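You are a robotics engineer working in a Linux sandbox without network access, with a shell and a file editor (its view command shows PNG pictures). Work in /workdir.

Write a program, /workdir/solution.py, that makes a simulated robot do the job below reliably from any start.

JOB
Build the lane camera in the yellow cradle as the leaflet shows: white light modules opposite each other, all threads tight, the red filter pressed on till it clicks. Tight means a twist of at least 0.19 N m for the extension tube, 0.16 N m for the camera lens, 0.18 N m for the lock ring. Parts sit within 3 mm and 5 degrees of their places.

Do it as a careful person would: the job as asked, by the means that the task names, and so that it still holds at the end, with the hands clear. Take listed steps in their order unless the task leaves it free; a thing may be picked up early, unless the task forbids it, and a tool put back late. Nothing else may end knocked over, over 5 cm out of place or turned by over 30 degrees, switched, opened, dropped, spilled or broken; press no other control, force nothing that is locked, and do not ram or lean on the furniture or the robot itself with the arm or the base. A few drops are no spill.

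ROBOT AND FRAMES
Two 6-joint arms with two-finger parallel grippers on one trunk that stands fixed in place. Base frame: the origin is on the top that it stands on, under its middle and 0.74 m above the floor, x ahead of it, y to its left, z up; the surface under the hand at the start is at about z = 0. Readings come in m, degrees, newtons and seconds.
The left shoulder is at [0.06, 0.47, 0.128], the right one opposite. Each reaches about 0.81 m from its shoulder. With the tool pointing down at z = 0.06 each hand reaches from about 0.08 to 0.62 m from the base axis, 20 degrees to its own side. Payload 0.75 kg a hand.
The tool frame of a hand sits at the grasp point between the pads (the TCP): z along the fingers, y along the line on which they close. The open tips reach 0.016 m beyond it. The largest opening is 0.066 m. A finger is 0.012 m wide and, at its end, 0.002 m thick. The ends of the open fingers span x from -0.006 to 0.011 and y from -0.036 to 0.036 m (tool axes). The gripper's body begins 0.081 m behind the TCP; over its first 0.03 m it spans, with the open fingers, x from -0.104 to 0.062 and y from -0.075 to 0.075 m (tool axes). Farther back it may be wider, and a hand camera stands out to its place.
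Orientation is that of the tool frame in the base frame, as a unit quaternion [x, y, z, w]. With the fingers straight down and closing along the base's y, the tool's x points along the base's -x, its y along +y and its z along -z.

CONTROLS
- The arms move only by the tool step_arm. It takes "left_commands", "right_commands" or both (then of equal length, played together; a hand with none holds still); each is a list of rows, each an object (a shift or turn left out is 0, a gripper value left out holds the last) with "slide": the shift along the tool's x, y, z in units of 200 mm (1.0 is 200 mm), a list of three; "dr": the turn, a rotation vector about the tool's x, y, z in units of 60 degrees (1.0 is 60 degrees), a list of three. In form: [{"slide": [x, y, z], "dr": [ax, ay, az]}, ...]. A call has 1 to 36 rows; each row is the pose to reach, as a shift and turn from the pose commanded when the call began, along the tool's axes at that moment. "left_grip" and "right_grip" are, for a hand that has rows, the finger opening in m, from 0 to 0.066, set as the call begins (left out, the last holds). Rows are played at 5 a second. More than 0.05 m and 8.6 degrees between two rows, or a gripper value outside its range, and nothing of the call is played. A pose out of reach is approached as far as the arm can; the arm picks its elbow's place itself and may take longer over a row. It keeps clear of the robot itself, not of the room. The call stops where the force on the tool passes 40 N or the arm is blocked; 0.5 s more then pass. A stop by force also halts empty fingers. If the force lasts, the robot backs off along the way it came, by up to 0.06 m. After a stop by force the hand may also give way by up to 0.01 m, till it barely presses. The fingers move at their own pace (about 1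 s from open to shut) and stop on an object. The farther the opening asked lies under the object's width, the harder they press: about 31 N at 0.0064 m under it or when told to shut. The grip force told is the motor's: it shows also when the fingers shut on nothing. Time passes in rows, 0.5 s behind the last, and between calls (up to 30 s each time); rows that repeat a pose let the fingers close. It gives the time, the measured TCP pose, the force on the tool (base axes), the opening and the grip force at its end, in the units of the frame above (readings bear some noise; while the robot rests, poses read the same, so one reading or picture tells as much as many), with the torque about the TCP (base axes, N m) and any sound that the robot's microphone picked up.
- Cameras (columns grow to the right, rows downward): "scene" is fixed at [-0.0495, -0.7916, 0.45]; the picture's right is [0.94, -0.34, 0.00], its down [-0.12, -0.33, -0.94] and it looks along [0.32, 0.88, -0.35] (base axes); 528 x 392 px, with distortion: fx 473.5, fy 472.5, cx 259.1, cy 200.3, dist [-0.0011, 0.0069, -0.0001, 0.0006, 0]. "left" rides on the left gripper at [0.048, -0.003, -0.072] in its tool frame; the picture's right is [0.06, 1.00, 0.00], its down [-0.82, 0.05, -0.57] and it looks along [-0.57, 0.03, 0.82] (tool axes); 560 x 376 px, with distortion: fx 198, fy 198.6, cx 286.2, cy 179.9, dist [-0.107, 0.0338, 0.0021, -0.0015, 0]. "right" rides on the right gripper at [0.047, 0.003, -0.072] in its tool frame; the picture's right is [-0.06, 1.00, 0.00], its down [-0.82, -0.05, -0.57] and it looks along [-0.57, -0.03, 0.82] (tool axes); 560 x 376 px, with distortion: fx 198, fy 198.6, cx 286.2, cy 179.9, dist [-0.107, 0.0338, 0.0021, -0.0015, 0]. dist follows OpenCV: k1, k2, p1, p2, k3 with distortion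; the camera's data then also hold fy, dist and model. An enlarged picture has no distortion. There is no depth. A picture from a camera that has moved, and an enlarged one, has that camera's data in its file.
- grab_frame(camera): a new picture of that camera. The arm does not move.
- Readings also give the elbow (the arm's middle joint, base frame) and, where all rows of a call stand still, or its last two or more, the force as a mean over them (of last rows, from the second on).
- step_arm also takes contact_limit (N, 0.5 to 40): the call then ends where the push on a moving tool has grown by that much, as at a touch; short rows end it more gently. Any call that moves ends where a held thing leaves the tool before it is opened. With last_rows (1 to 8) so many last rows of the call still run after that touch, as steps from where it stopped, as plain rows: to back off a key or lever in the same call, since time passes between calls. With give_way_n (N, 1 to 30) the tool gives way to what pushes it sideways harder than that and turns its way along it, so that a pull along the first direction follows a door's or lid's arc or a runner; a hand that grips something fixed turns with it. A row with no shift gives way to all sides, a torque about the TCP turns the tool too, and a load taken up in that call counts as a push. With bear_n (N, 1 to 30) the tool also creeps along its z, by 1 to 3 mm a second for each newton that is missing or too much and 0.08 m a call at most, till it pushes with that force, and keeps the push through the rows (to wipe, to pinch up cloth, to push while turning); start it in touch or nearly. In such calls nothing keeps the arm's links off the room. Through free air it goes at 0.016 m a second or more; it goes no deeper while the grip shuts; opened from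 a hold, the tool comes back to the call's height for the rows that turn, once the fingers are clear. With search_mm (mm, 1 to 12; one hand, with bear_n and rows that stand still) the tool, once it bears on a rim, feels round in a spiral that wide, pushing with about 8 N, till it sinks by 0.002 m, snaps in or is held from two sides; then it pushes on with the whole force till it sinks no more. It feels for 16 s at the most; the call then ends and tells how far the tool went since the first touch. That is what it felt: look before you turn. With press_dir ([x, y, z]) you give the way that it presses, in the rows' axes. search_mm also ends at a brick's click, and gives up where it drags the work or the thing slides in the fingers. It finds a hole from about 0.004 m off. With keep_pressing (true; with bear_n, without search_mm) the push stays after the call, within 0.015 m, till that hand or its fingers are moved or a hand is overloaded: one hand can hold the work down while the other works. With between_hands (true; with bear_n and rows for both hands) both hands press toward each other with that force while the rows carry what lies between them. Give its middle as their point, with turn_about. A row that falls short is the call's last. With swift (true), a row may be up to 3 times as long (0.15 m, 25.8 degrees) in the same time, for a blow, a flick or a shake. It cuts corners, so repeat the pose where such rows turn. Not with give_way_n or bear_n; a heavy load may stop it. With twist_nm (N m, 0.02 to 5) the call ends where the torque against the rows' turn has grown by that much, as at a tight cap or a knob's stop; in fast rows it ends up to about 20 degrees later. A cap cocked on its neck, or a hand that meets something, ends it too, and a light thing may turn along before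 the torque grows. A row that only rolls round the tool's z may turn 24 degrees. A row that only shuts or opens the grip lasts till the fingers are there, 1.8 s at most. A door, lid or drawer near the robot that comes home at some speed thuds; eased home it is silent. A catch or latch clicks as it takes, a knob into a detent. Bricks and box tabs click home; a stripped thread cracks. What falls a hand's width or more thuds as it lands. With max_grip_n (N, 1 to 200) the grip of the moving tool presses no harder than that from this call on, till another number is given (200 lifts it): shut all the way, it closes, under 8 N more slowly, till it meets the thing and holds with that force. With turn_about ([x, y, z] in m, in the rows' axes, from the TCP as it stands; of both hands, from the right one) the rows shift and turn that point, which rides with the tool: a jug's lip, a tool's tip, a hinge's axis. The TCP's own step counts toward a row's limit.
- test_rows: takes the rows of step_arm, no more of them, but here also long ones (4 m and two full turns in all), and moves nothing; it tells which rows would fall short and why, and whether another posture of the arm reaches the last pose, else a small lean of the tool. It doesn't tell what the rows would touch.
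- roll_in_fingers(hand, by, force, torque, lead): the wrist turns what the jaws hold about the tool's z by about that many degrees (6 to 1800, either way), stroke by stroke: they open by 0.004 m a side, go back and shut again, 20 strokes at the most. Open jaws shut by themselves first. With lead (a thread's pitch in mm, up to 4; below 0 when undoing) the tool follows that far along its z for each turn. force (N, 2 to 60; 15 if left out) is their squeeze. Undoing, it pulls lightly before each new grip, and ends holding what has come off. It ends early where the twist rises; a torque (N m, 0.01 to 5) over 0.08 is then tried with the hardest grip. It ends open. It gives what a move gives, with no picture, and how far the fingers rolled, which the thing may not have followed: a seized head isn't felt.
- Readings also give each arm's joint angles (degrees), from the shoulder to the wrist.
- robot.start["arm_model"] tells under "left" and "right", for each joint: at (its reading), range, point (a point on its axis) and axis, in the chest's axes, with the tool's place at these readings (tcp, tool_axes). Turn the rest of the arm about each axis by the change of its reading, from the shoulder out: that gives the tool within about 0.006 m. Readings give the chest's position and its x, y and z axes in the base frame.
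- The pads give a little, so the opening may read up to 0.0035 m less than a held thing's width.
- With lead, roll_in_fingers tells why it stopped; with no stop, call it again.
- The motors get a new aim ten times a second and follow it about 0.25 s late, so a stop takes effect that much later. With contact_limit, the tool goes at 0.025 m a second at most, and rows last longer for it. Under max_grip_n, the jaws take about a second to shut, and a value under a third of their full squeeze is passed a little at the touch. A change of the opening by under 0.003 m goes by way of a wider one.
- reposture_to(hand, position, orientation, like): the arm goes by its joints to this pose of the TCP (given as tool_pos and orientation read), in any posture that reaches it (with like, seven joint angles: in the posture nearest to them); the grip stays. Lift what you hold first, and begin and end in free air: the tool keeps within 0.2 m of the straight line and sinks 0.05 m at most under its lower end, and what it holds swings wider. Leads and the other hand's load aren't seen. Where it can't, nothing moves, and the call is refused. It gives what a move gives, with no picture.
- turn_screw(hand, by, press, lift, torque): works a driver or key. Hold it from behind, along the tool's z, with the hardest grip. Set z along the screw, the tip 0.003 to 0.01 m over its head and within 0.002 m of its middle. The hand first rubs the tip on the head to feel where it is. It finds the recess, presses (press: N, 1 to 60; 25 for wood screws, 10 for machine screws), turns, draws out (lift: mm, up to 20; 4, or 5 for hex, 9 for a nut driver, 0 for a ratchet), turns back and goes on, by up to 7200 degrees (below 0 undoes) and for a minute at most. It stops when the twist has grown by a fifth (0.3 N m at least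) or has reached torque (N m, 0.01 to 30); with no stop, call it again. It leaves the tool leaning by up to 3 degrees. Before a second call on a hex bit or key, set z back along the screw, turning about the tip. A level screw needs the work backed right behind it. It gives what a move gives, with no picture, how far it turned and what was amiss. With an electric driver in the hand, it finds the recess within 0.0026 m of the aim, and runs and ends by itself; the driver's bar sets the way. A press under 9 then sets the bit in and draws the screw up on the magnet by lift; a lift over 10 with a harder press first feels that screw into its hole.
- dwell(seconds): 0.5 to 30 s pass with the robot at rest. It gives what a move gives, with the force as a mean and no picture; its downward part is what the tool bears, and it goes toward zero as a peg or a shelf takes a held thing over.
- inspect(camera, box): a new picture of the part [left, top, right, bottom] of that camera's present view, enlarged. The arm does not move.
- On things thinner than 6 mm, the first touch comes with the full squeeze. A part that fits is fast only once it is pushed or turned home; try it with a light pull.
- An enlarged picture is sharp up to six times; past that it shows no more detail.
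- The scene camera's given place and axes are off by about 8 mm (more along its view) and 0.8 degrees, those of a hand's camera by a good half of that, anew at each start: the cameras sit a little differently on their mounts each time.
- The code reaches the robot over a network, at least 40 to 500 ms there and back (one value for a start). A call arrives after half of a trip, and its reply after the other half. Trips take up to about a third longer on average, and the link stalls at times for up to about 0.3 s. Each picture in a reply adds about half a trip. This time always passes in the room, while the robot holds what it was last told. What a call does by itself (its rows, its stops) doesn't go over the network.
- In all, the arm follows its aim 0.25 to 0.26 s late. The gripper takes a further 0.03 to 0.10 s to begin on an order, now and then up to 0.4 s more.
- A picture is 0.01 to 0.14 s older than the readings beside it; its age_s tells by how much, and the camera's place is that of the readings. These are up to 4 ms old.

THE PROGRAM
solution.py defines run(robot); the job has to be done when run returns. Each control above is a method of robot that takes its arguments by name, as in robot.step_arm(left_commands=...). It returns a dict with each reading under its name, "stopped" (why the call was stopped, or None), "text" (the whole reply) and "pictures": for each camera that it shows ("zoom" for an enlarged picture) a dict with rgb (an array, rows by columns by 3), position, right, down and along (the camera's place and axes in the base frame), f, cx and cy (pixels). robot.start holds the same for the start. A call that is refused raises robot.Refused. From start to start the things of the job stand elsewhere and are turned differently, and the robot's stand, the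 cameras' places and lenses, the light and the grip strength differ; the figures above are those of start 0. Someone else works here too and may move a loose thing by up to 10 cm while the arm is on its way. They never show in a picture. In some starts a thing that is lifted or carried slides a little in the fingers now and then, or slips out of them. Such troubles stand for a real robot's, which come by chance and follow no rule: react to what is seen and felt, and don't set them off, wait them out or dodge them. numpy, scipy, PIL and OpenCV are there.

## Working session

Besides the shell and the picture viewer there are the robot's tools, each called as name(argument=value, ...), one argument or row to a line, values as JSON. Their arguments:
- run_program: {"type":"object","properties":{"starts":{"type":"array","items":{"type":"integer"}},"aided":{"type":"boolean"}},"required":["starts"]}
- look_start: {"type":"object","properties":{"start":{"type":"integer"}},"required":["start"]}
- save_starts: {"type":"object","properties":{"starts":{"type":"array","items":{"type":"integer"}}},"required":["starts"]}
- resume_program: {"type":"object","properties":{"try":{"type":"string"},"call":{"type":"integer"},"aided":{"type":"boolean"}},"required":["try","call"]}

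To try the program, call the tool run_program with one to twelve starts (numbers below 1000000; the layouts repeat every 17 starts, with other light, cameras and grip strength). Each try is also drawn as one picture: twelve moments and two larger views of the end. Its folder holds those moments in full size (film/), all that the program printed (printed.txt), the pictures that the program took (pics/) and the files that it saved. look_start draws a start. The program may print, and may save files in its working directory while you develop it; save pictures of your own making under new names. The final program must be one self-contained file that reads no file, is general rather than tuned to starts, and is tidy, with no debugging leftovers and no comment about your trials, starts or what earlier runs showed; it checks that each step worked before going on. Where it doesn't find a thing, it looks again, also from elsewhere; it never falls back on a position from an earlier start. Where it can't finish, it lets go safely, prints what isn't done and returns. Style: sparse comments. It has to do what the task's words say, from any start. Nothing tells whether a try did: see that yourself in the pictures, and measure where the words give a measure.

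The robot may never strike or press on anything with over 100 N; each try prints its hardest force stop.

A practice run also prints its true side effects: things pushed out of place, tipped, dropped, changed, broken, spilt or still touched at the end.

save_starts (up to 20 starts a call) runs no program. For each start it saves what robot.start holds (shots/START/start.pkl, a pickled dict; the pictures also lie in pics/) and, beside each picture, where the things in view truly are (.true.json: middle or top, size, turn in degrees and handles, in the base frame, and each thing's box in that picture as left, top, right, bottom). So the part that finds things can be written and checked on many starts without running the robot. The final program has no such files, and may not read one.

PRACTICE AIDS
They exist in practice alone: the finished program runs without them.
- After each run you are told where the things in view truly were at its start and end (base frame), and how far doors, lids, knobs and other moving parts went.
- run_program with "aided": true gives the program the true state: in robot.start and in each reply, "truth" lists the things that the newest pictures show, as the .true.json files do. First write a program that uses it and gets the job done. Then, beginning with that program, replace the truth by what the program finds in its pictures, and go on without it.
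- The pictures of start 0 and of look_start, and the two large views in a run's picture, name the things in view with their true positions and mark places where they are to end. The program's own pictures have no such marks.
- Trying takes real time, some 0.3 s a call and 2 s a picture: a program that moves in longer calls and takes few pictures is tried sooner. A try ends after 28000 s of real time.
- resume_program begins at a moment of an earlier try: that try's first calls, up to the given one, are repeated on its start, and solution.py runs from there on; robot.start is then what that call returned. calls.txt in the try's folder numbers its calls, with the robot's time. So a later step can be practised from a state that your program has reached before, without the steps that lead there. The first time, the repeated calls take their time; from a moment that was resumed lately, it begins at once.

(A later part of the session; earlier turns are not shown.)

```bash
cd /workdir; sed -n 1,372p src/a_vision.py
```

```text
from collections import namedtuple
from contextlib import suppress
from functools import lru_cache

import cv2
import numpy as np
from scipy import ndimage
from scipy.spatial.distance import cdist
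from scipy.spatial.transform import Rotation as Rot

MM = 1e-3
UP = np.array([0.0, 0.0, 1.0])
SEEN = 0.45  # the share of a shape's edges that a picture has to show


def unit(v):
    return v / np.maximum(np.linalg.norm(v, axis=-1, keepdims=True), 1e-12)


def wrap(a, period=2 * np.pi):
    return (a + period / 2) % period - period / 2


def expm(w):
    return cv2.Rodrigues(np.asarray(w, float))[0]


def logm(R):
    return Rot.from_matrix(R).as_rotvec()


def rotz(a):
    return expm([0, 0, a])


def align(a, b):
    """The least rotation that takes the unit vector a to b."""
    axis = np.cross(a, b)
    return expm(unit(axis) * np.arctan2(np.linalg.norm(axis), a @ b))


def bearing(v):
    return np.arctan2(v[1], v[0])


def frame(p=(0, 0, 0), R=None):
    T = np.eye(4)
    T[:3, 3] = p
    if R is not None:
        T[:3, :3] = R
    return T


def inv(T):
    return frame(-T[:3, :3].T @ T[:3, 3], T[:3, :3].T)


def apply(T, X):
    return X @ T[:3, :3].T + T[:3, 3]


def nudge(T, d):
    """Shift a pose by d[:3] and turn it by d[3:] about its own origin, in the outer axes."""
    return frame(T[:3, 3] + d[:3], expm(d[3:]) @ T[:3, :3])


def diff(A, B):
    return np.r_[A[:3, 3] - B[:3, 3], logm(A[:3, :3] @ B[:3, :3].T)]


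class View:
    """A picture with its lens; T is the camera's pose in the frame that is worked in."""

    def __init__(self, pic):
        self.rgb = pic['rgb']
        self.h, self.w = self.rgb.shape[:2]
        self.f = np.array([pic['f'], pic.get('fy', pic['f'])])
        self.c = np.array([pic['cx'], pic['cy']])
        self.dist = np.array(pic.get('dist', np.zeros(5)), float)
        axes = np.array([pic['right'], pic['down'], pic['along']]).T
        self.read = frame(pic['position'], Rot.from_matrix(axes).as_matrix())
        self.T = self.read.copy()
        self.img = cv2.GaussianBlur(np.sqrt(self.rgb.astype(np.float32) + 8), (0, 0), 0.7)
        self.clear, self.fields = np.ones((self.h, self.w), bool), {}
        self.tool, self.jaws = np.eye(4), 0.0

    def project(self, X):
        c = (X - self.T[:3, 3]) @ self.T[:3, :3]
        z = np.maximum(c[..., 2], 1e-3)
        x, y = c[..., 0] / z, c[..., 1] / z
        k1, k2, p1, p2, _ = self.dist
        if k1:
            r2 = np.minimum(x * x + y * y, 9)
            g = 1 + k1 * r2 + k2 * r2 * r2
            x, y = (x * g + 2 * p1 * x * y + p2 * (r2 + 2 * x * x), y * g + p1 * (r2 + 2 * y * y) + 2 * p2 * x * y)
        return np.stack([x, y], -1) * self.f + self.c

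    def rays(self, uv):
        uv = np.asarray(uv, float)
        K = np.array([[self.f[0], 0, self.c[0]], [0, self.f[1], self.c[1]], [0, 0, 1]])
        stop = (cv2.TERM_CRITERIA_COUNT, 30, 0)
        n = cv2.undistortPointsIter(uv.reshape(-1, 1, 2), K, self.dist, None, None, stop).reshape(-1, 2)
        return (unit(np.c_[n, np.ones(len(n))]) @ self.T[:3, :3].T).reshape(uv.shape[:-1] + (3,))

    def on_plane(self, uv, z):
        d = self.rays(uv)
        return self.T[:3, 3] + d * ((z - self.T[2, 3]) / np.minimum(d[..., 2:], -1e-3))

    def sees(self, uv, X=None):
        """Which pixels are in the picture and off the fingers; these don't hide points X that lie between them."""
        between = X is not None and np.abs(apply(inv(self.T @ self.tool), X)[:, 1]) < self.jaws / 2 - 3 * MM
        return ((uv > 2) & (uv < [self.w - 3, self.h - 3])).all(-1) & (self.at(self.clear, uv) | between)

    def at(self, img, uv):
        return img[np.clip(uv[..., 1] + 0.5, 0, self.h - 1).astype(int), np.clip(uv[..., 0] + 0.5, 0, self.w - 1).astype(int)]

    def hull(self, X, grow=0):
        """The pixels within the outline of the points X, grown by so many pixels."""
        mask = np.zeros((self.h, self.w), np.uint8)
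        if ((X - self.T[:3, 3]) @ self.T[:3, 2]).min() > 0.005:
            corners = cv2.convexHull(np.round(self.project(X)).clip(-5000, 5000).astype(np.int32))
            cv2.fillConvexPoly(mask, corners, 1)
            cv2.polylines(mask, [corners], True, 1, 2 * int(grow) + 1)
        return mask > 0

    def sample(self, img, uv):
        flat = uv.reshape(-1, 2).astype(np.float32)
        n = len(flat)
        flat = np.pad(flat, ((0, -n % 256), (0, 0))).reshape(-1, 256, 2)
        out = cv2.remap(img, flat, None, cv2.INTER_LINEAR, borderMode=cv2.BORDER_REPLICATE)
        return out.reshape((-1,) + img.shape[2:])[:n].reshape(uv.shape[:-1] + img.shape[2:])

    def scale(self, X):
        """Pixels for each metre at X."""
        return self.f[0] / max((X - self.T[:3, 3]) @ self.T[:3, 2], 0.02)


class Shape:
    """A part as the edges that show on it and the solids that hide them; sizes are given in mm."""

    def __init__(self, fold=0, dark=False):
        self.fold, self.dark = fold, dark  # fold is how often it repeats in a turn; 0 if it is round
        self.points, self.tangents = np.zeros((0, 3)), np.zeros((0, 3))
        self.sides, self.tubes, self.boxes, self.glass = [], [], [], []

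    def _add(self, points, tangents):
        self.points = np.vstack([self.points, points * MM])
        self.tangents = np.vstack([self.tangents, tangents])
        self.middle = (self.points.min(0) + self.points.max(0)) / 2
        self.radius = np.linalg.norm(self.points - self.middle, axis=1).max()
        return self

    def circle(self, r, z, at=(0, 0), n=60):
        a = (np.arange(n) + 0.5) * 2 * np.pi / n
        c, s = np.cos(a), np.sin(a)
        return self._add(np.c_[at[0] + r * c, at[1] + r * s, np.full(n, z)], np.c_[-s, c, 0 * a])

    def line(self, a, b, n=16):
        a, b = np.array(a, float), np.array(b, float)
        t = np.linspace(0.1, 0.9, n)[:, None]
        return self._add(a + t * (b - a), np.tile(unit(b - a), (n, 1)))

    def rect(self, hx, hy, z, n=16):
        c = [(hx, hy, z), (-hx, hy, z), (-hx, -hy, z), (hx, -hy, z)]
        for i in range(4):
            self.line(c[i - 1], c[i], n)
        return self

    def tube(self, r_in, r_out, z0, z1, side=0):
        self.tubes.append(np.array([r_in, r_out, z0, z1]) * MM)
        if side:
            self.sides.append((r_out * MM, z0 * MM, z1 * MM, side))
        return self

    def box(self, lo, hi):
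        self.boxes.append(np.array([lo, hi]) * MM)
        return self

    def pane(self, r, z0, z1):
        self.glass.append(np.array([0, r, z0, z1]) * MM)
        return self

    def distance(self, P):
        """How far the points P lie outside the part, taken as having no holes."""
        rho, z = np.hypot(P[:, 0], P[:, 1]), P[:, 2]
        gaps = [np.c_[rho - r, np.maximum(z0 - z, z - z1)] for _, r, z0, z1 in self.tubes + self.glass]
        gaps += [np.maximum(lo - P, P - hi) for lo, hi in self.boxes]
        return np.min([np.linalg.norm(np.maximum(g, 0), axis=1) + np.minimum(g.max(1), 0) for g in gaps], axis=0)

    def outline(self, eye):
        """Edge points and tangents for a camera at eye, in the part's frame."""
        P, D = [self.points], [self.tangents]
        rho = np.hypot(eye[0], eye[1])
        for r, z0, z1, n in self.sides:
            for sign in (1, -1):
                a = bearing(eye) + sign * np.arccos(min(r / max(rho, 1e-6), 1))
                P.append(np.c_[np.full(n, r * np.cos(a)), np.full(n, r * np.sin(a)),
                               z0 + (z1 - z0) * np.linspace(0.12, 0.88, n)])
                D.append(np.tile(sign * UP, (n, 1)))
        return np.vstack(P), np.vstack(D)

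    def hides(self, P, eye, slack=0.25 * MM):
        """Which of the points P lie behind this part as seen from eye."""
        d = eye - P
        d = np.where(np.abs(d) < 1e-9, 1e-9, d)
        hit = np.zeros(len(P), bool)
        a, b, c = (d[:, :2] ** 2).sum(1), (P[:, :2] * d[:, :2]).sum(1), (P[:, :2] ** 2).sum(1)
        for r_in, r_out, z0, z1 in self.tubes:
            ta, tb = (z0 + slack - P[:, 2]) / d[:, 2], (z1 - slack - P[:, 2]) / d[:, 2]
            t0, t1 = np.maximum(np.minimum(ta, tb), 0), np.minimum(np.maximum(ta, tb), 1)
            tm = np.clip(-b / a, t0, np.maximum(t0, t1))
            near = a * tm * tm + 2 * b * tm + c
            far = np.maximum(a * t0 * t0 + 2 * b * t0, a * t1 * t1 + 2 * b * t1) + c
            hit |= (t1 > t0) & (near < (r_out - slack) ** 2) & (far > (r_in + slack if r_in else 0) ** 2)
        for lo, hi in self.boxes:
            ta, tb = (lo + slack - P) / d, (hi - slack - P) / d
            hit |= np.minimum(np.maximum(ta, tb).min(1), 1) > np.maximum(np.minimum(ta, tb).max(1), 0)
        return hit


def visible_edges(view, shape, T, others=()):
    """The edges that the view should show: points, pixels, pixel normals, and which get lighter along the normal."""
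    eye = view.T[:3, 3]
    local = apply(inv(T), eye)
    P, D = shape.outline(local)
    ok = ~shape.hides(P, local)
    X = apply(T, P)
    for other, To in others:
        back = inv(To)
        ok &= ~other.hides(apply(back, X), apply(back, eye), -0.7 * MM)
    uv = view.project(X)
    t = view.project(X + D @ T[:3, :3].T * 1e-4) - uv
    ok &= view.sees(uv, X) & ((X - eye) @ view.T[:3, 2] > 0.02)
    return X[ok], uv[ok], unit(t[ok])[:, ::-1] * [-1, 1], shape.dark & (np.flatnonzero(ok) >= len(shape.points))


def find_edges(view, uv, normals, rising, reach):
    """Offset along each normal to the likeliest edge within reach pixels, and its weight."""
    n = int(np.ceil(reach)) + 2
    s = np.arange(-n, n + 1.0)
    along = normals[:, ::-1] * [1, -1]
    at = uv[:, None, None] + s[:, None, None] * normals[:, None, None] \
        + np.array([-1.5, 0, 1.5])[:, None] * along[:, None, None]
    colour = view.sample(view.img, at).mean(2)
    step = colour[:, 2:] - colour[:, :-2]
    g = np.linalg.norm(step, axis=-1) * ~(rising[:, None] & (step.sum(-1) < 0))
    mid = g[:, 1:-1]
    worth = np.where((mid >= g[:, :-2]) & (mid >= g[:, 2:]), mid / (mid + 1.2), 0) * np.exp(-(s[2:-2] / reach) ** 2)
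    k = worth.argmax(1)
    i = np.arange(len(uv))
    lo, peak, hi = g[i, k], g[i, k + 1], g[i, k + 2]
    offset = s[2:-2][k] + np.clip(0.5 * (lo - hi) / np.minimum(lo - 2 * peak + hi, -1e-6), -0.5, 0.5)
    return offset, np.where(worth[i, k] > 0, np.clip((peak - 0.2) / 0.6, 0, 1), 0)


def edge_rows(view, X, uv, normals, pivot):
    """How the edge offsets change when the points shift and turn about pivot."""
    J = np.stack([((view.project(X + e * 1e-4) - uv) * normals).sum(1) * 1e4 for e in np.eye(3)], 1)
    return np.c_[J, np.cross(X - pivot, J)]


def edge_field(view, shrink):
    """Edge direction (as a doubled angle) times edge strength, at a reduced size."""
    if shrink not in view.fields:
        img = cv2.resize(view.img, None, fx=shrink, fy=shrink, interpolation=cv2.INTER_AREA)
        gx, gy = (cv2.Sobel(img, cv2.CV_32F, *d, ksize=3, scale=0.25) for d in ((1, 0), (0, 1)))
        xx, yy, xy = (gx * gx).sum(2), (gy * gy).sum(2), (gx * gy).sum(2)
        field = np.dstack([xx - yy, 2 * xy]) / (xx + yy + 0.8 ** 2)[..., None]
        view.fields[shrink] = cv2.GaussianBlur(field, (0, 0), 0.6)
    return view.fields[shrink]


def search(view, shape, poses, radius, others=(), grain=MM, within=None):
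    """The score of the pose that matches best after a level shift within radius, and that shifted pose."""
    scale = view.scale(apply(poses[0], shape.middle))
    shrink = min(1.0, max(round(1 / (scale * grain), 2), 0.05))
    n = int(radius * scale * shrink) + 1
    field = edge_field(view, shrink)
    if within is not None:
        small = cv2.resize(within.astype(np.uint8) * 255, field.shape[1::-1], interpolation=cv2.INTER_AREA)
        field = field * (cv2.dilate(small, np.ones((5, 5))) > 0)[..., None]
    field = cv2.copyMakeBorder(field, n, n, n, n, cv2.BORDER_CONSTANT)
    best, move = (-1.0, poses[0]), np.zeros(2)
    for T in poses:
        _, uv, normals, _ = visible_edges(view, shape, T, others)
        if len(uv) < 20:
            continue
        px = np.round((uv + 0.5) * shrink - 0.5).astype(int).clip(0, np.array(field.shape[1::-1]) - 2 * n - 1)
        lo, hi = px.min(0), px.max(0) + 1
        stencil = np.zeros((hi[1] - lo[1], hi[0] - lo[0], 2), np.float32)
        doubled = np.c_[normals[:, 0] ** 2 - normals[:, 1] ** 2, 2 * normals[:, 0] * normals[:, 1]]
        np.add.at(stencil, (px[:, 1] - lo[1], px[:, 0] - lo[0]), doubled / len(uv))
        scores = cv2.matchTemplate(field[lo[1]:hi[1] + 2 * n, lo[0]:hi[0] + 2 * n], stencil, cv2.TM_CCORR)
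        _, score, _, at = cv2.minMaxLoc(scores)
        if score > best[0]:
            best, move = (score, T), (np.array(at) - n) / shrink
    middle = apply(best[1], shape.middle)
    return best[0], frame(view.on_plane(view.project(middle) + move, middle[2]) - middle) @ best[1]


def turned(shape, T, w):
    """T turned about the shape's middle by the rotation vector w."""
    middle = apply(T, shape.middle)
    return frame(middle, expm(w)) @ frame(-middle) @ T


def edge_terms(view, shape, T, reach, others=()):
    """Normal equations of the edge fit for a nudge of T, and the share of edges that are met."""
    X, uv, normals, rising = visible_edges(view, shape, T, others)
    if len(X) < 12:
        return np.zeros((6, 6)), np.zeros(6), 0.0
    scale = view.scale(X.mean(0))
    span = max(reach * scale, 2.0)
    offset, weight = find_edges(view, uv, normals, rising, span)
    noise = np.hypot(0.3, 0.15 * MM * scale)
    met = np.mean(weight * np.exp(-0.5 * (offset / (2 * noise)) ** 2))
    weight = weight / (1 + (offset / (0.4 * span)) ** 2) ** 2 / noise ** 2 * min(1.0, 40 / len(X))
    J = edge_rows(view, X, uv, normals, T[:3, 3])
    return J.T @ (J * weight[:, None]), J.T @ (weight * offset), met


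def support(view, shape, T, others):
    """By how much the edges of a shape that the picture shows outweigh those that it lacks, counted by their length."""
    _, uv, normals, rising = visible_edges(view, shape, T, others)
    if len(uv) < 12:
        return 0.0
    scale = view.scale(T[:3, 3])
    offset, weight = find_edges(view, uv, normals, rising, max(0.5 * MM * scale, 2.0))
    met = weight * np.exp(-0.5 * (offset / np.hypot(0.6, 0.3 * MM * scale)) ** 2)
    return ((met - 0.5) / np.exp(-(cdist(uv, uv) / (MM * scale)) ** 2).sum(1)).sum()


def fit(view, shape, T, prior, S, others=(), grain=MM):
    """Refine T on the picture's edges, held to prior with covariance S. Gives pose, information and match."""
    W = np.linalg.inv(S)
    for reach in np.r_[np.geomspace(2 * grain, MM, 3 + int(grain / MM)), np.array([0.7, 0.7, 0.5, 0.5, 0.5]) * MM]:
        H, g, met = edge_terms(view, shape, T, reach, others)
        T = nudge(T, np.linalg.solve(H + W, g + W @ diff(prior, T)))
    return T, H, met


def locate(view, shape, T, S, others=()):
    """Fit a shape whose expected pose T has covariance S, searching first if that is wide."""
    if len(visible_edges(view, shape, T, others)[0]) < 20:
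        return T, np.zeros((6, 6)), 0.0
    middle, size = apply(T, shape.middle), shape.radius
    G = np.c_[np.eye(3), np.cross(middle - T[:3, 3], np.eye(3))]
    sight = middle - view.T[:3, 3]
    ray, C = unit(sight), G @ S @ G.T
    across = np.eye(3) - np.outer(ray, ray)
    wide = np.sqrt(np.linalg.eigvalsh(across @ C @ across)[-1])
    axis = T[:3, 2] if shape.fold else np.linalg.eigh(across_axis(T, S))[1][:, -1]
    swing = np.sqrt(axis @ S[3:, 3:] @ axis)
    near = fit(view, shape, T, T, S, others)
    if max(wide, 0.6 * swing * size) < 0.8 * MM:
        return near
    grain = max(MM, size / 40) if wide > 5 * MM else MM

    def steps(sigma, step, most):
        n = min(int(2.5 * sigma / step), most)
        return np.arange(-n, n + 1) * step
    poses = [turned(shape, frame(sight * k) @ T, axis * a)
             for k in steps(np.sqrt(ray @ C @ ray) / np.linalg.norm(sight), grain / size, 3)
             for a in steps(swing, 1.5 * grain / size, 10)]
    far = fit(view, shape, search(view, shape, poses, 3.5 * wide + MM, others, grain)[1], T, S, others, grain)
    return max(near, far, key=lambda f: f[2] - 0.006 * diff(f[0], T) @ np.linalg.solve(S, diff(f[0], T)))


def across_axis(T, S):
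    """The covariance of the turns that tip the axis of T."""
    across = np.eye(3) - np.outer(T[:3, 2], T[:3, 2])
    return across @ S[3:, 3:] @ across
```

```bash
cd /workdir && ls && wc -l src/*.py && cat src/i_hands.py
```

```text
an1.py
an10.py
an11.py
an2.py
an3.py
an4.py
an5.py
an6.py
an7.py
an8.py
an9.py
an_id.py
an_pick.py
dbg.py
dev.py
ed.py
exp_drop.py
exp_fine.py
exp_grip.py
exp_job.py
exp_kin.py
exp_lag.py
exp_survey.py
fake.py
fixmap.py
geo.py
geo2.py
kin.py
log.txt
mk.py
mont.py
mp.py
mv.py
pics
rnd.py
runs
shots
show.sh
solution.py
src
src_all
start0
tmp
  372 src/a_vision.py
   45 src/b_kin.py
  108 src/c_parts.py
  125 src/d_world.py
  239 src/e_arm.py
  162 src/f_plan.py
  194 src/g_spot.py
  206 src/h_bench.py
  203 src/i_hands.py
  351 src/j_job.py
 2005 total


Hold = namedtuple('Hold', 'cost arm angles')
TIPPING = (-45, -40, 45, 51)  # pitches towards a lying part's foot, from which the hand can stand it up
SLIDING = spread((1.5, 0.15, 1.5), (0.5, 3, 0.7))  # how a part may move in the fingers between two looks


def thinned(points, apart, count):
    """The first few of the points that keep apart from each other."""
    kept = []
    for p in points:
        if len(kept) < count and all(np.linalg.norm(p - k) > apart for k in kept):
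            kept.append(p)
    return kept


class Hands(Bench):
    """Taking parts up and setting them down."""

    def __init__(self, robot):
        super().__init__(robot)
        self.bad_holds = []

    def has_failed(self, arm, T):
        return any(a is arm and (np.abs(diff(T, bad)) < spread(15, (10, 10, 40))).all() for a, bad in self.bad_holds)

    def holds(self, kind, T, room, pitches, arms=None):
        """The best way for each arm and pitch to take hold of a part at T, best first."""
        found, yaws, leans = [], YAWS, [0]
        if kind == 'body' and upright(T):
            yaws = bearing(T[:3, 0]) + np.arange(4) * np.pi / 2
        elif kind != 'body' and lying(T):
            leans = np.radians([0, 8, -8, 16, -16, 23, -23])
        for pitch in np.radians(pitches):
            if lying(T):
                yaws = bearing(T[:3, 2]) + np.array([np.pi * (pitch > 0)] if pitches is TIPPING else [0, np.pi])
            for arm in arms or self.arms:
                poses = {(yaw, pitch, lean): hold_pose(kind, T, yaw, pitch, lean) for yaw in yaws for lean in leans}
                poses = {angles: pose for angles, pose in poses.items() if not self.has_failed(arm, pose)}
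                way = stance(arm, poses, kind, room, headroom(kind, T))
                found += [Hold(way[0], arm, way[1])] if way else []
        return sorted(found, key=lambda h: h.cost)

    def spots(self, item, room, takers):
        """Free places on the bench for the part, the roomiest within the takers' reach first."""
        X = np.array([(x, y, 0) for x in np.arange(0.1, 0.5, 0.015) for y in np.arange(-0.36, 0.46, 0.015)])
        size = np.linalg.norm(item.shape.points[:, :2], axis=1).max() if upright(item.T) else item.shape.radius + 0.005
        free = room.aside(X + 0.008 * UP) - size
        tall = room.aside(X + 0.115 * UP)
        reach = np.min([np.linalg.norm((X - arm.shoulder)[:, :2], axis=1) for arm in takers], axis=0)
        cost = 4 * np.exp(-free / 0.015) + 4 * np.exp((0.06 - tall) / 0.025) + np.exp((reach - 0.56) / 0.015) \
            + np.exp((0.3 - reach) / 0.02) + np.linalg.norm(X - item.p, axis=1)
        order = np.argsort(cost)
        return X[order[(free[order] > 0.015) & (reach[order] < 0.585)]]

    def sight(self, arm, item, sigma, also=()):
        """Measure a part that may have shifted by sigma, or by more on a second look. Tells whether it was seen."""
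        need = 0.62 if item.kind in COLOURS + ('filter',) and upright(item.T) and item is not arm.held else SEEN
        for wider in (1, 2.5):
            self.world.loosen(item, wider * sigma)
            if self.look(arm, [item, *also], 0.008 * (wider - 1))[1][item] >= need:
                return True
        return False

    def reach_for(self, item, hold):
        """Bring the open fingers round the part."""
        arm, kind, name = hold.arm, item.kind, PARTS[item.kind].name
        rise = headroom(kind, item.T)

        def goal(height=0.0):
            return frame(height * UP) @ hold_pose(kind, item.T, *hold.angles)

        def check(sigma):
            if not self.sight(arm, item, sigma):
                item.lost = True
                raise Retry(f'the {name} is not where it was')
        self.take_turn(arm)
        self.rise_clear(arm)
        arm.grip(opening(kind), max_grip_n=200)
        self.travel(arm, goal(rise + 0.03 * (self.spare(arm, goal(rise + 0.03)) > 0)))
        check(spread((4, 4, 2), 4) if lying(item.T) else spread((4, 4, 0.3), (0.3, 0.3, 5)))
        if not stance(arm, {0: goal()}, kind, self.room([item]), rise, 0.8 * MM):
            raise Retry(f'the {name} needs another hold')
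        for height in (rise, 0.008):
            arm.settle(goal(height), tries=1)
            check(spread((0.7, 0.7, 0.1), 0.2))
        if np.linalg.norm(arm.settle(goal(), 0.8 * MM)[:3]) > 4 * MM:
            raise Retry(f'the hand does not get to the {name}')

    def take(self, arm, item):
        """Shut the fingers on the part between them."""
        self.close_on(arm, item.kind, 200)
        local = inv(arm.pose()) @ item.T
        local[1, 3] -= apply(local, PARTS[item.kind].waist * MM * UP)[1]
        self.world.assign(item, local, spread((1, 0.3, 0.5), 0.7), holder=arm)
        arm.held = item

    def pick(self, item, hold):
        arm = hold.arm
        try:
            self.reach_for(item, hold)
            self.take(arm, item)
        except Retry:
            if not item.lost:
                self.bad_holds.append((arm, hold_pose(item.kind, item.T, *hold.angles)))
            raise
        item.turned, item.clicked = 0.0, False
        arm.shift((0.02 + (PARTS[item.kind].entry * MM if item.p[2] > 0.05 else 0)) * UP)
        self.check_hold(arm)

    def close_on(self, arm, kind, force):
        arm.grip(0.0, 3, max_grip_n=force)
        if not -5 < arm.width / MM - 2 * PARTS[kind].half < 2.5:
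            arm.grip(opening(kind), 2, max_grip_n=200)
            raise Retry(f'the fingers did not close on the {PARTS[kind].name}')

    def check_hold(self, arm, also=()):
        """See how the part sits in the fingers now."""
        if not self.sight(arm, arm.held, SLIDING, also):
            raise Retry(f'the {PARTS[arm.held.kind].name} has shifted in the fingers')

    def release(self, arm):
        item, arm.held = arm.held, None
        self.world.assign(item, item.T, spread(0.5, (0.7, 0.7, 2)), item.rows())
        arm.grip(opening(item.kind), 3, max_grip_n=200)

    def set_down(self, arm, foot, yaw, axis=UP, sure=True):
        item = arm.held
        height = 0.02 if sure else 0.05
        self.travel(arm, carry_pose(item.local, foot + height * UP, yaw, axis))
        self.look(arm)
        if self.sight(arm, item, SLIDING):
            height = 0.006
            arm.settle(carry_pose(item.local, foot + height * UP, yaw, axis), 2 * MM, 2)
        arm.lower(height)
        self.release(arm)
        arm.shift(headroom(item.kind, item.T) * UP)
        self.world.assign(item, item.T, spread((1, 1, 0.5), 1), item.rows())
        item.lost = not self.sight(arm, item, spread((1.5, 1.5, 0.5), 2))

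    def put_aside(self, arm):
        """Set what the hand holds down on the nearest free place; square if that can be, or else as it hangs."""
        item, room = arm.held, self.room()
        sure = self.sight(arm, item, SLIDING)
        axis = unit(item.T[:3, 2] * ([1, 1, 0] if lying(item.T) else UP))
        spots = thinned(self.spots(item, room, [arm]), 0.03, 40)
        for spot in spots:
            foot = resting(item.kind, spot, axis)[:3, 3]
            way = stance(arm, {yaw: carry_pose(item.local, foot, yaw, axis) for yaw in YAWS}, item.kind, room, 0.04)
            if way:
                return self.set_down(arm, foot, way[1], axis, sure)
        for spot in spots:
            foot = spot + (item.p[2] - item.points()[:, 2].min()) * UP
            for yaw in YAWS:
                if self.spare(arm, carry_pose(item.local, foot + 0.05 * UP, yaw, item.T[:3, 2])) > 0.015:
                    return self.set_down(arm, foot, yaw, item.T[:3, 2], False)
        raise Impossible(f'there is no room to put the {PARTS[item.kind].name} down')

    def relocate(self, item, takers, later=None):
        """Stand the part upright where one of the takers can lift it straight, in the room as it will be later."""
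        kind, room = item.kind, self.room([item])
        later = later or room
        rise, spots = headroom(kind, np.eye(4)), self.spots(item, later, takers)
        pitches = (0, 15, 30, 45, -15, -30, -45) if upright(item.T) else TIPPING if lying(item.T) else ()

        def place_for(arm, local):
            near = np.linalg.norm((spots - arm.shoulder)[:, :2], axis=1) < 0.585 + 0.19 * abs(local[0, 2])
            for lean in (0, 0.14) if kind in SMALL and pitches is TIPPING else (0,):
                axes = {yaw: unit(UP - lean * local[0, 2] * rotz(yaw)[:, 0]) for yaw in YAWS}
                for spot in thinned(spots[near], 0.03, 16):
                    way = stance(arm, {yaw: carry_pose(local, spot, yaw, axes[yaw]) for yaw in YAWS}, kind, room, rise)
                    if way and self.holds(kind, frame(spot, rotz(way[1])), later, [0], takers):
                        return spot, way[1], axes[way[1]]
        for hold in self.holds(kind, item.T, room, pitches):
            planned = place_for(hold.arm, inv(hold_pose(kind, item.T, *hold.angles)) @ item.T)
            if planned:
                self.pick(item, hold)
                self.set_down(hold.arm, *place_for(hold.arm, item.local) or planned)
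                if pitches is TIPPING and kind in SMALL and not item.lost:
                    self.study(item)
                return
        if upright(item.T):
            raise Impossible(f'there is no room to hand the {PARTS[kind].name} over')
        self.lay_ready(item, room)

    def lay_ready(self, item, room):
        """Lay a part that lies or is upside down where, and turned so that, a hand can tip it onto its foot."""
        kind = item.kind
        for hold in self.holds(kind, item.T, room, (0, 20, -20, 35, -35, 50) if lying(item.T) else TIPPING):
            local, options = inv(hold_pose(kind, item.T, *hold.angles)) @ item.T, []
            for spot in thinned(self.spots(item, room, [hold.arm]), 0.05, 10):
                for heading in YAWS[::2]:
                    T, yaw = resting(kind, spot, rotz(heading)[:, 0]), heading + np.pi * (local[0, 2] > 0)
                    way = stance(hold.arm, {0: carry_pose(local, T[:3, 3], yaw, T[:3, 2])}, kind, room, 0.04)
                    after = way and self.holds(kind, T, room, TIPPING)
                    if after:
                        options.append((way[0] + after[0].cost + 2 / len(after), T[:3, 3], yaw, T[:3, 2]))
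                if len(options) > 5:
                    break
            if options:
                self.pick(item, hold)
                return self.set_down(hold.arm, *cheapest(options)[1:])
        raise Impossible(f'there is no room to stand the {PARTS[kind].name} up')
```

```bash
cd /workdir && cat src/j_job.py
```

```text
TIME_LIMIT = 3000


class Job(Hands):
    """Building the camera, part by part."""

    def __init__(self, robot):
        super().__init__(robot)
        self.pockets, self.done, self.unfound = {}, [], set()

    def seat(self, kind, pocket=None):
        """Where the part belongs, by what is known of the part under it."""
        part = PARTS[kind]
        x, y = (0, 0) if pocket is None else POCKETS[pocket]
        return self.of(part.base)[0].T @ frame(np.array([x, y, part.seat]) * MM)

    def misfit(self, item, pocket):
        """How far the part is beside and above its seat in mm, and its tilt in degrees."""
        T = inv(self.seat(item.kind, pocket)) @ item.T
        return np.hypot(*T[:2, 3]) / MM, T[2, 3] / MM, np.degrees(np.arccos(min(T[2, 2], 1)))

    def stands(self, item, pocket):
        """Whether a loose part is in its seat, but for being screwed or pressed home."""
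        fast, (beside, above, tilt) = PARTS[item.kind].fast, self.misfit(item, pocket)
        if fast:
            return beside < 6 if item.clicked or item.turned > THREAD / 2 else beside < 3 and above < fast + 4 and tilt < 8
        return beside < 2.5 and abs(above) < 3 and tilt < 4.5

    def open_pockets(self, kind):
        if kind not in COLOURS:
            return [None]
        whites = [k for k, colour in self.pockets.items() if colour == 'white']
        if kind == 'white' and whites:
            return [(whites[0] + 3) % 6]
        return [k for k in range(6) if k not in self.pockets]

    def fittings(self, kind, room):
        """For each arm that can, the best way to fit the part: {arm: (cost, (yaw, pocket))}."""
        poses, rise = {}, max(PARTS[kind].entry * MM + 0.012, headroom(kind, np.eye(4)))
        for pocket in self.open_pockets(kind):
            T, yaws = self.seat(kind, pocket), YAWS
            if kind == 'body':
                yaws = bearing(T[:3, 0]) + np.arange(4) * np.pi / 2
            elif pocket is not None:
                yaws = bearing(T[:3, 0]) + pocket * np.pi / 3 + np.array([0, np.pi])
            poses.update({(yaw, pocket): hold_pose(kind, T, yaw) for yaw in yaws})
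        ways = {arm: stance(arm, poses, kind, room, rise) for arm in self.arms}
        return {arm: way for arm, way in ways.items() if way}

    def make_room(self):
        """Move what the growing stack would bar the hands from."""
        if self.of('cradle')[0].lost:
            self.unfound.clear()
            raise Retry('the cradle is not to be seen')
        places, stack = {'cradle': self.of('cradle')[0].T}, []
        top = down(apply(places['cradle'], 0.19 * UP), 0)
        takers = [arm for arm in self.arms if arm.stretch(top) < 0.6] or self.arms
        for kind, part in PARTS.items():
            gone = [item for k in places for item in self.of(k) if k in PARTS]
            for item in self.of(kind) if stack else ():
                if not item.lost and upright(item.T) and np.hypot(*(item.p - top[:3, 3])[:2]) < 0.2:
                    now, later = ((self.holds(kind, item.T, room, (0, 15, -15, 30, -30)) + [Hold(9, None, None)])[0].cost
                                  for room in (self.room([item]), self.room([item] + gone, stack)))
                    if later > max(now + 0.5, 1.2):
                        with suppress(Impossible):
                            self.relocate(item, takers, self.room([item], stack))
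            places[kind] = places[part.base] @ frame(part.seat * MM * UP)
            stack.append((SHAPES[kind], places[kind]))

    def fetch(self, kind):
        """Take up a part of this kind with a hand that can fit it. Gives the hand, its yaw and the pocket."""
        for _ in range(6):
            loose = [i for i in self.of(kind) if not i.fitted and not i.lost]
            if not loose:
                self.unfound.clear()
                raise Retry(f'no {PARTS[kind].name} is to be seen')
            ways = self.fittings(kind, self.room(loose))
            if not ways:
                raise Impossible(f'no hand reaches the place of the {PARTS[kind].name}')
            best = cheapest((h.cost + ways[h.arm][0] + 0.3 * (h.arm in self.parked), item, h) for item in loose
                            if upright(item.T) for h in self.holds(kind, item.T, self.room([item]), [0], list(ways)))
            if best:
                self.pick(*best[1:])
                return best[2].arm, *ways[best[2].arm][1]
            self.relocate(max(loose, key=lambda i: i.T[2, 2]), list(ways))
        raise Retry(f'the {PARTS[kind].name} is still out of reach')

    def insert(self, arm, yaw, pocket):
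        """Bring the held part over its seat and slide it in as far as it goes by itself."""
        item = arm.held
        part = PARTS[item.kind]
        base, entry = self.of(part.base)[0], part.entry * MM

        def goal(rise, aside=(0, 0)):
            T, heading = self.seat(item.kind, pocket), yaw
            if item.kind == 'body':
                heading += wrap(bearing(T[:3, 0]) - bearing((carry_pose(item.local, UP, yaw) @ item.local)[:3, 0]), np.pi / 2)
            return carry_pose(item.local, apply(T, np.r_[aside, rise]), heading, T[:3, 2])
        self.travel(arm, goal(entry + (0.025 if self.spare(arm, goal(entry + 0.025)) > 0 else 0.012)))
        for under in self.world.known():
            if under.fitted:
                spin = 8 if under.kind == 'housing' and pocket is not None else 1.5
                self.world.loosen(under, spread(np.r_[1, 1, 0] * PARTS[under.kind].play, (0.03, 0.03, spin)))
        self.world.loosen(item, SLIDING)
        self.look(arm)
        self.check_hold(arm, [base])
        arm.settle(goal(entry + 0.008), tries=1)
        for aside in np.array([(0, 0), (0, 0), (1, 0), (-0.5, 0.87), (-0.5, -0.87)]) * 0.8 * MM:
            self.check_hold(arm, [base])
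            arm.settle(goal(entry + 0.003, aside), 0.5 * MM, 2)
            self.look(arm, [item, base])
            arm.settle(goal(entry + 0.003, aside), 0.45 * MM, 5, again=False)
            if self.slide(arm, pocket):
                return
            self.draw_out(arm, pocket)
            if pocket is not None:
                self.world.loosen(base, spread(0, (0, 0, 4)))
        raise Retry(f'the {part.name} does not go in')

    def slide(self, arm, pocket):
        """Lower the held part till it bears. Tells whether it went in."""
        item = arm.held
        part = PARTS[item.kind]
        left, stalls = self.misfit(item, pocket)[1], 0
        for _ in range(5):
            arm.lower((left - part.fast) * MM)
            before, left = left, self.misfit(item, pocket)[1]
            stalls += before - left < 5
            if left < part.fast + 2.5 or stalls == 2:
                break
        self.sight(arm, item, SLIDING, [self.of(part.base)[0]])
        beside, left, _ = self.misfit(item, pocket)
        return item.clicked or beside < 4 and -5 < left < max(part.fast + 4, part.entry - 4)

    def draw_out(self, arm, pocket):
        """Lift the held part straight off its seat, if it is on it."""
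        beside, above, _ = self.misfit(arm.held, pocket)
        rise = PARTS[arm.held.kind].entry + 8 - above
        if beside < 15 and rise > 0:
            arm.shift(rise * MM * UP, step=0.004)

    def twist(self, arm, item, span, angle, force, torque, step=12):
        """One stroke of the wrist on a threaded part. Tells whether the twist has reached torque."""
        kind, sense = item.kind, arm.sense()
        first, last = span[::int(np.sign(angle))]
        if (last - arm.q[5]) * sense * np.sign(angle) < np.radians(40):
            arm.roll((first - arm.q[5]) * sense, np.radians(22))
        T = self.seat(kind) @ frame(PARTS[kind].fast * np.clip(1 - item.turned / THREAD, 0, 1) * MM * UP)
        if np.linalg.norm(arm.settle(hold_pose(kind, T, bearing(-arm.pose()[:3, 0])), 1.2 * MM, 2, False)[:3]) > 5 * MM:
            raise Retry(f'the hand does not get round the {PARTS[kind].name}')
        self.close_on(arm, kind, force)
        before = arm.q[5]
        try:
            return arm.roll(min(angle, (last - before) * sense, key=abs), np.radians(step), twist_nm=torque)
        finally:
            item.turned += (arm.q[5] - before) * sense
            arm.grip(opening(kind) + 0.01, 2, max_grip_n=200)

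    def run_down(self, arm, item, span):
        """Turn the part lightly till it meets its seat; if it binds too early, back it off and begin anew."""
        binds = restarts = 0
        for _ in range(60):
            binds = binds + 1 if self.twist(arm, item, span, 2 * np.pi, 15, 0.08 + 0.03 * binds) else 0
            if binds and item.turned > 0.6 * THREAD:
                return True
            if item.turned > 2.5 * THREAD or binds == restarts == 2:
                break
            if binds == 2:
                for _ in range(6):
                    if item.turned > -1:
                        self.twist(arm, item, span, -2 - item.turned, 200, 0.4)
                item.turned, binds, restarts = 0.0, 0, restarts + 1
        return False

    def screw(self, arm, item, yaw):
        """Run the thread down, and tighten it till it holds the twist without yielding further."""
        span = self.stroke(arm, hold_pose(item.kind, self.seat(item.kind), yaw))
        if not self.run_down(arm, item, span):
            if item.turned > 2.5 * THREAD:
                self.take(arm, item)
            raise Retry(f'the thread of the {PARTS[item.kind].name} does not take')
        margin, holds = 1.5, 0
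        for _ in range(12):
            before = item.turned
            stopped = self.twist(arm, item, span, np.radians(36), 200, margin * TIGHT[item.kind], 2)
            holds = holds + 1 if stopped else 0
            if holds > 3 or holds > 1 and item.turned - before < np.radians(7):
                return
            if not stopped:
                margin = max(margin - 0.1, 1.15)
                if not self.run_down(arm, item, span):
                    break
        raise Retry(f'the {PARTS[item.kind].name} does not get tight')

    def stroke(self, arm, T):
        """The readings of the last joint between which the hand can turn at T, in the order that tightens."""
        q = arm.solve(T)[0]
        room = self.room([i for i in self.world.known() if np.hypot(*(i.p - T[:3, 3])[:2]) < 0.045])
        ends = []
        for way in (-arm.sense(), arm.sense()):
            end = q[5]
            while way * end < np.radians(145) and room.gap(arm, np.r_[q[:5], end + way * 0.15], hand_cloud(0.066)) > 0:
                end += way * 0.15
            ends.append(end)
        if abs(ends[1] - ends[0]) < np.radians(60):
            raise Retry('the hand has no room to turn')
        return ends

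    def press(self, arm, item):
        """Press the held filter on till it clicks, and let go."""
        try:
            for force in (6, 10, 15, 20):
                if not item.clicked:
                    arm.play([arm.q] * 10, bear_n=force)
        finally:
            self.release(arm)
        if not item.clicked:
            raise Retry('the filter does not click')

    def check_seat(self, arm, item, pocket, above=0.0):
        """See where the part has come to rest: so far above its seat, or else where the hand left it."""
        base, seat = self.of(PARTS[item.kind].base)[0], self.seat(item.kind, pocket)
        self.world.loosen(base, spread(0, (0, 0, 3 * (pocket is not None))))
        seat = seat @ frame(above * MM * UP, rotz(bearing((inv(seat) @ item.T)[:3, 0])))
        poses = [seat, item.T]
        if not any(self.find_at(arm, item, poses, k * spread(0.6, (1, 1, 2)), base) for k in (1, 3)):
            raise Retry(f'the {PARTS[item.kind].name} is not on its seat')
        if not self.stands(item, pocket):
            raise Retry(f'the {PARTS[item.kind].name} sits askew')

    def place(self, kind):
        """Get a part of this kind into its seat with a hand round it. Gives part, hand, the hand's yaw and pocket."""
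        for item in self.of(kind):
            for pocket in self.open_pockets(kind):
                if not item.fitted and not item.lost and self.stands(item, pocket):
                    hold = (self.holds(kind, item.T, self.room([item]), [0]) + [None])[0]
                    if hold is None:
                        raise Impossible(f'no hand reaches the {PARTS[kind].name} in its seat')
                    self.reach_for(item, hold)
                    if kind == 'filter':
                        self.take(hold.arm, item)
                    return item, hold.arm, hold.angles[0], pocket
        arm, yaw, pocket = self.fetch(kind)
        item = arm.held
        self.insert(arm, yaw, pocket)
        if kind != 'filter':
            self.release(arm)
        return item, arm, yaw, pocket

    def fit_part(self, kind):
        part = PARTS[kind]
        item, arm, yaw, pocket = self.place(kind)
        if kind in TIGHT:
            self.check_seat(arm, item, pocket, part.fast * (item.turned < THREAD / 2))
            self.screw(arm, item, yaw)
        elif kind == 'filter':
            self.press(arm, item)
        arm.shift(min(headroom(kind, item.T), 0.04) * UP)
        self.check_seat(arm, item, pocket)
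        base = self.of(part.base)[0]
        local = inv(base.T) @ self.seat(kind, pocket)
        local[:3, :3] = rotz(bearing((inv(base.T) @ item.T)[:3, 0]))
        self.world.assign(item, local, spread((part.play, part.play, 0.15), (0.1, 0.1, 1.5)), holder=base)
        self.pockets[pocket] = kind

    def seek_on_stack(self, item):
        """Look whether a part that got lost over its seat has come to rest in it or on its rim."""
        part, base, p = PARTS[item.kind], self.of(PARTS[item.kind].base)[0], item.p
        seats = [self.seat(item.kind, pocket) for pocket in self.open_pockets(item.kind)]
        seat = min(seats, key=lambda T: np.linalg.norm(T[:3, 3] - p))
        if np.hypot(*(p - seat[:3, 3])[:2]) > 0.04 or not (base.fitted or base.kind == 'cradle'):
            return
        spin, last = rotz(bearing((inv(seat) @ item.T)[:3, 0])), item.T
        poses = [seat @ frame(z * MM * UP, spin) for z in {0, part.fast, part.entry}]
        for hold in self.holds(item.kind, seat, self.room(), [0]):
            if item.lost and self.visit(hold.arm, frame((part.entry * MM + 0.04) * UP) @ hold_pose(item.kind, seat, *hold.angles)):
                any(self.find_at(hold.arm, item, poses, k * spread(0.7, (1.5, 1.5, 5)), base, 0.55) for k in (1, 3))
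        if item.lost:
            item.local = last

    def empty(self, arm):
        if arm.held and arm.held.clicked:
            self.release(arm)
        elif arm.held:
            for pocket in self.open_pockets(arm.held.kind):
                self.draw_out(arm, pocket)
            self.put_aside(arm)

    def recover(self):
        """Empty the hands and find what has gone missing."""
        for arm in self.arms:
            self.empty(arm)
        for item in [item for item in self.missing() if item not in self.unfound]:
            if item.lost and item.kind in PARTS and item.p.any():
                self.seek_on_stack(item)
            if item.lost:
                self.seek(item)
            if not item.lost and item.kind in SMALL and item.p[2] < 0.05:
                self.study(item)
        self.unfound = set(self.missing())

    def persist(self, action, *args):
        """Do a step; begin it again after a mishap, and look afresh at the loose parts before calling it impossible."""
        dead_ends = 0
        for _ in range(8):
            if max(arm.reply['clock'] for arm in self.arms) > TIME_LIMIT:
                raise Impossible('it has taken too long')
            try:
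                self.recover()
                return action(*args)
            except (Retry, self.robot.Refused) as trouble:
                print('Trying again:', trouble)
            except Impossible as trouble:
                dead_ends += 1
                if dead_ends > 2:
                    raise
                print('Looking again:', trouble)
                self.bad_holds.clear()
                for item in self.world.known():
                    item.lost = item.kind in args and item.holder is None and item.p[2] < 0.04
        raise Impossible('repeated tries have failed')

    def build(self):
        self.explore()
        self.persist(self.make_room)
        for kind in ORDER:
            self.persist(self.fit_part, kind)
            self.done.append(kind)

    def finish(self):
        for arm in self.arms:
            for _ in range(3):
                try:
                    self.empty(arm)
                    self.park(arm)
                    break
                except (Retry, Impossible, self.robot.Refused) as trouble:
                    print('While clearing the hands:', trouble)


def run(robot):
    job = Job(robot)
    try:
        job.build()
    except (Impossible, Retry, robot.Refused) as trouble:
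        print(f'Giving up: {trouble}. Not fitted:', ', '.join(PARTS[kind].name for kind in ORDER[len(job.done):]))
    else:
        print('The camera is built.')
    job.finish()
```

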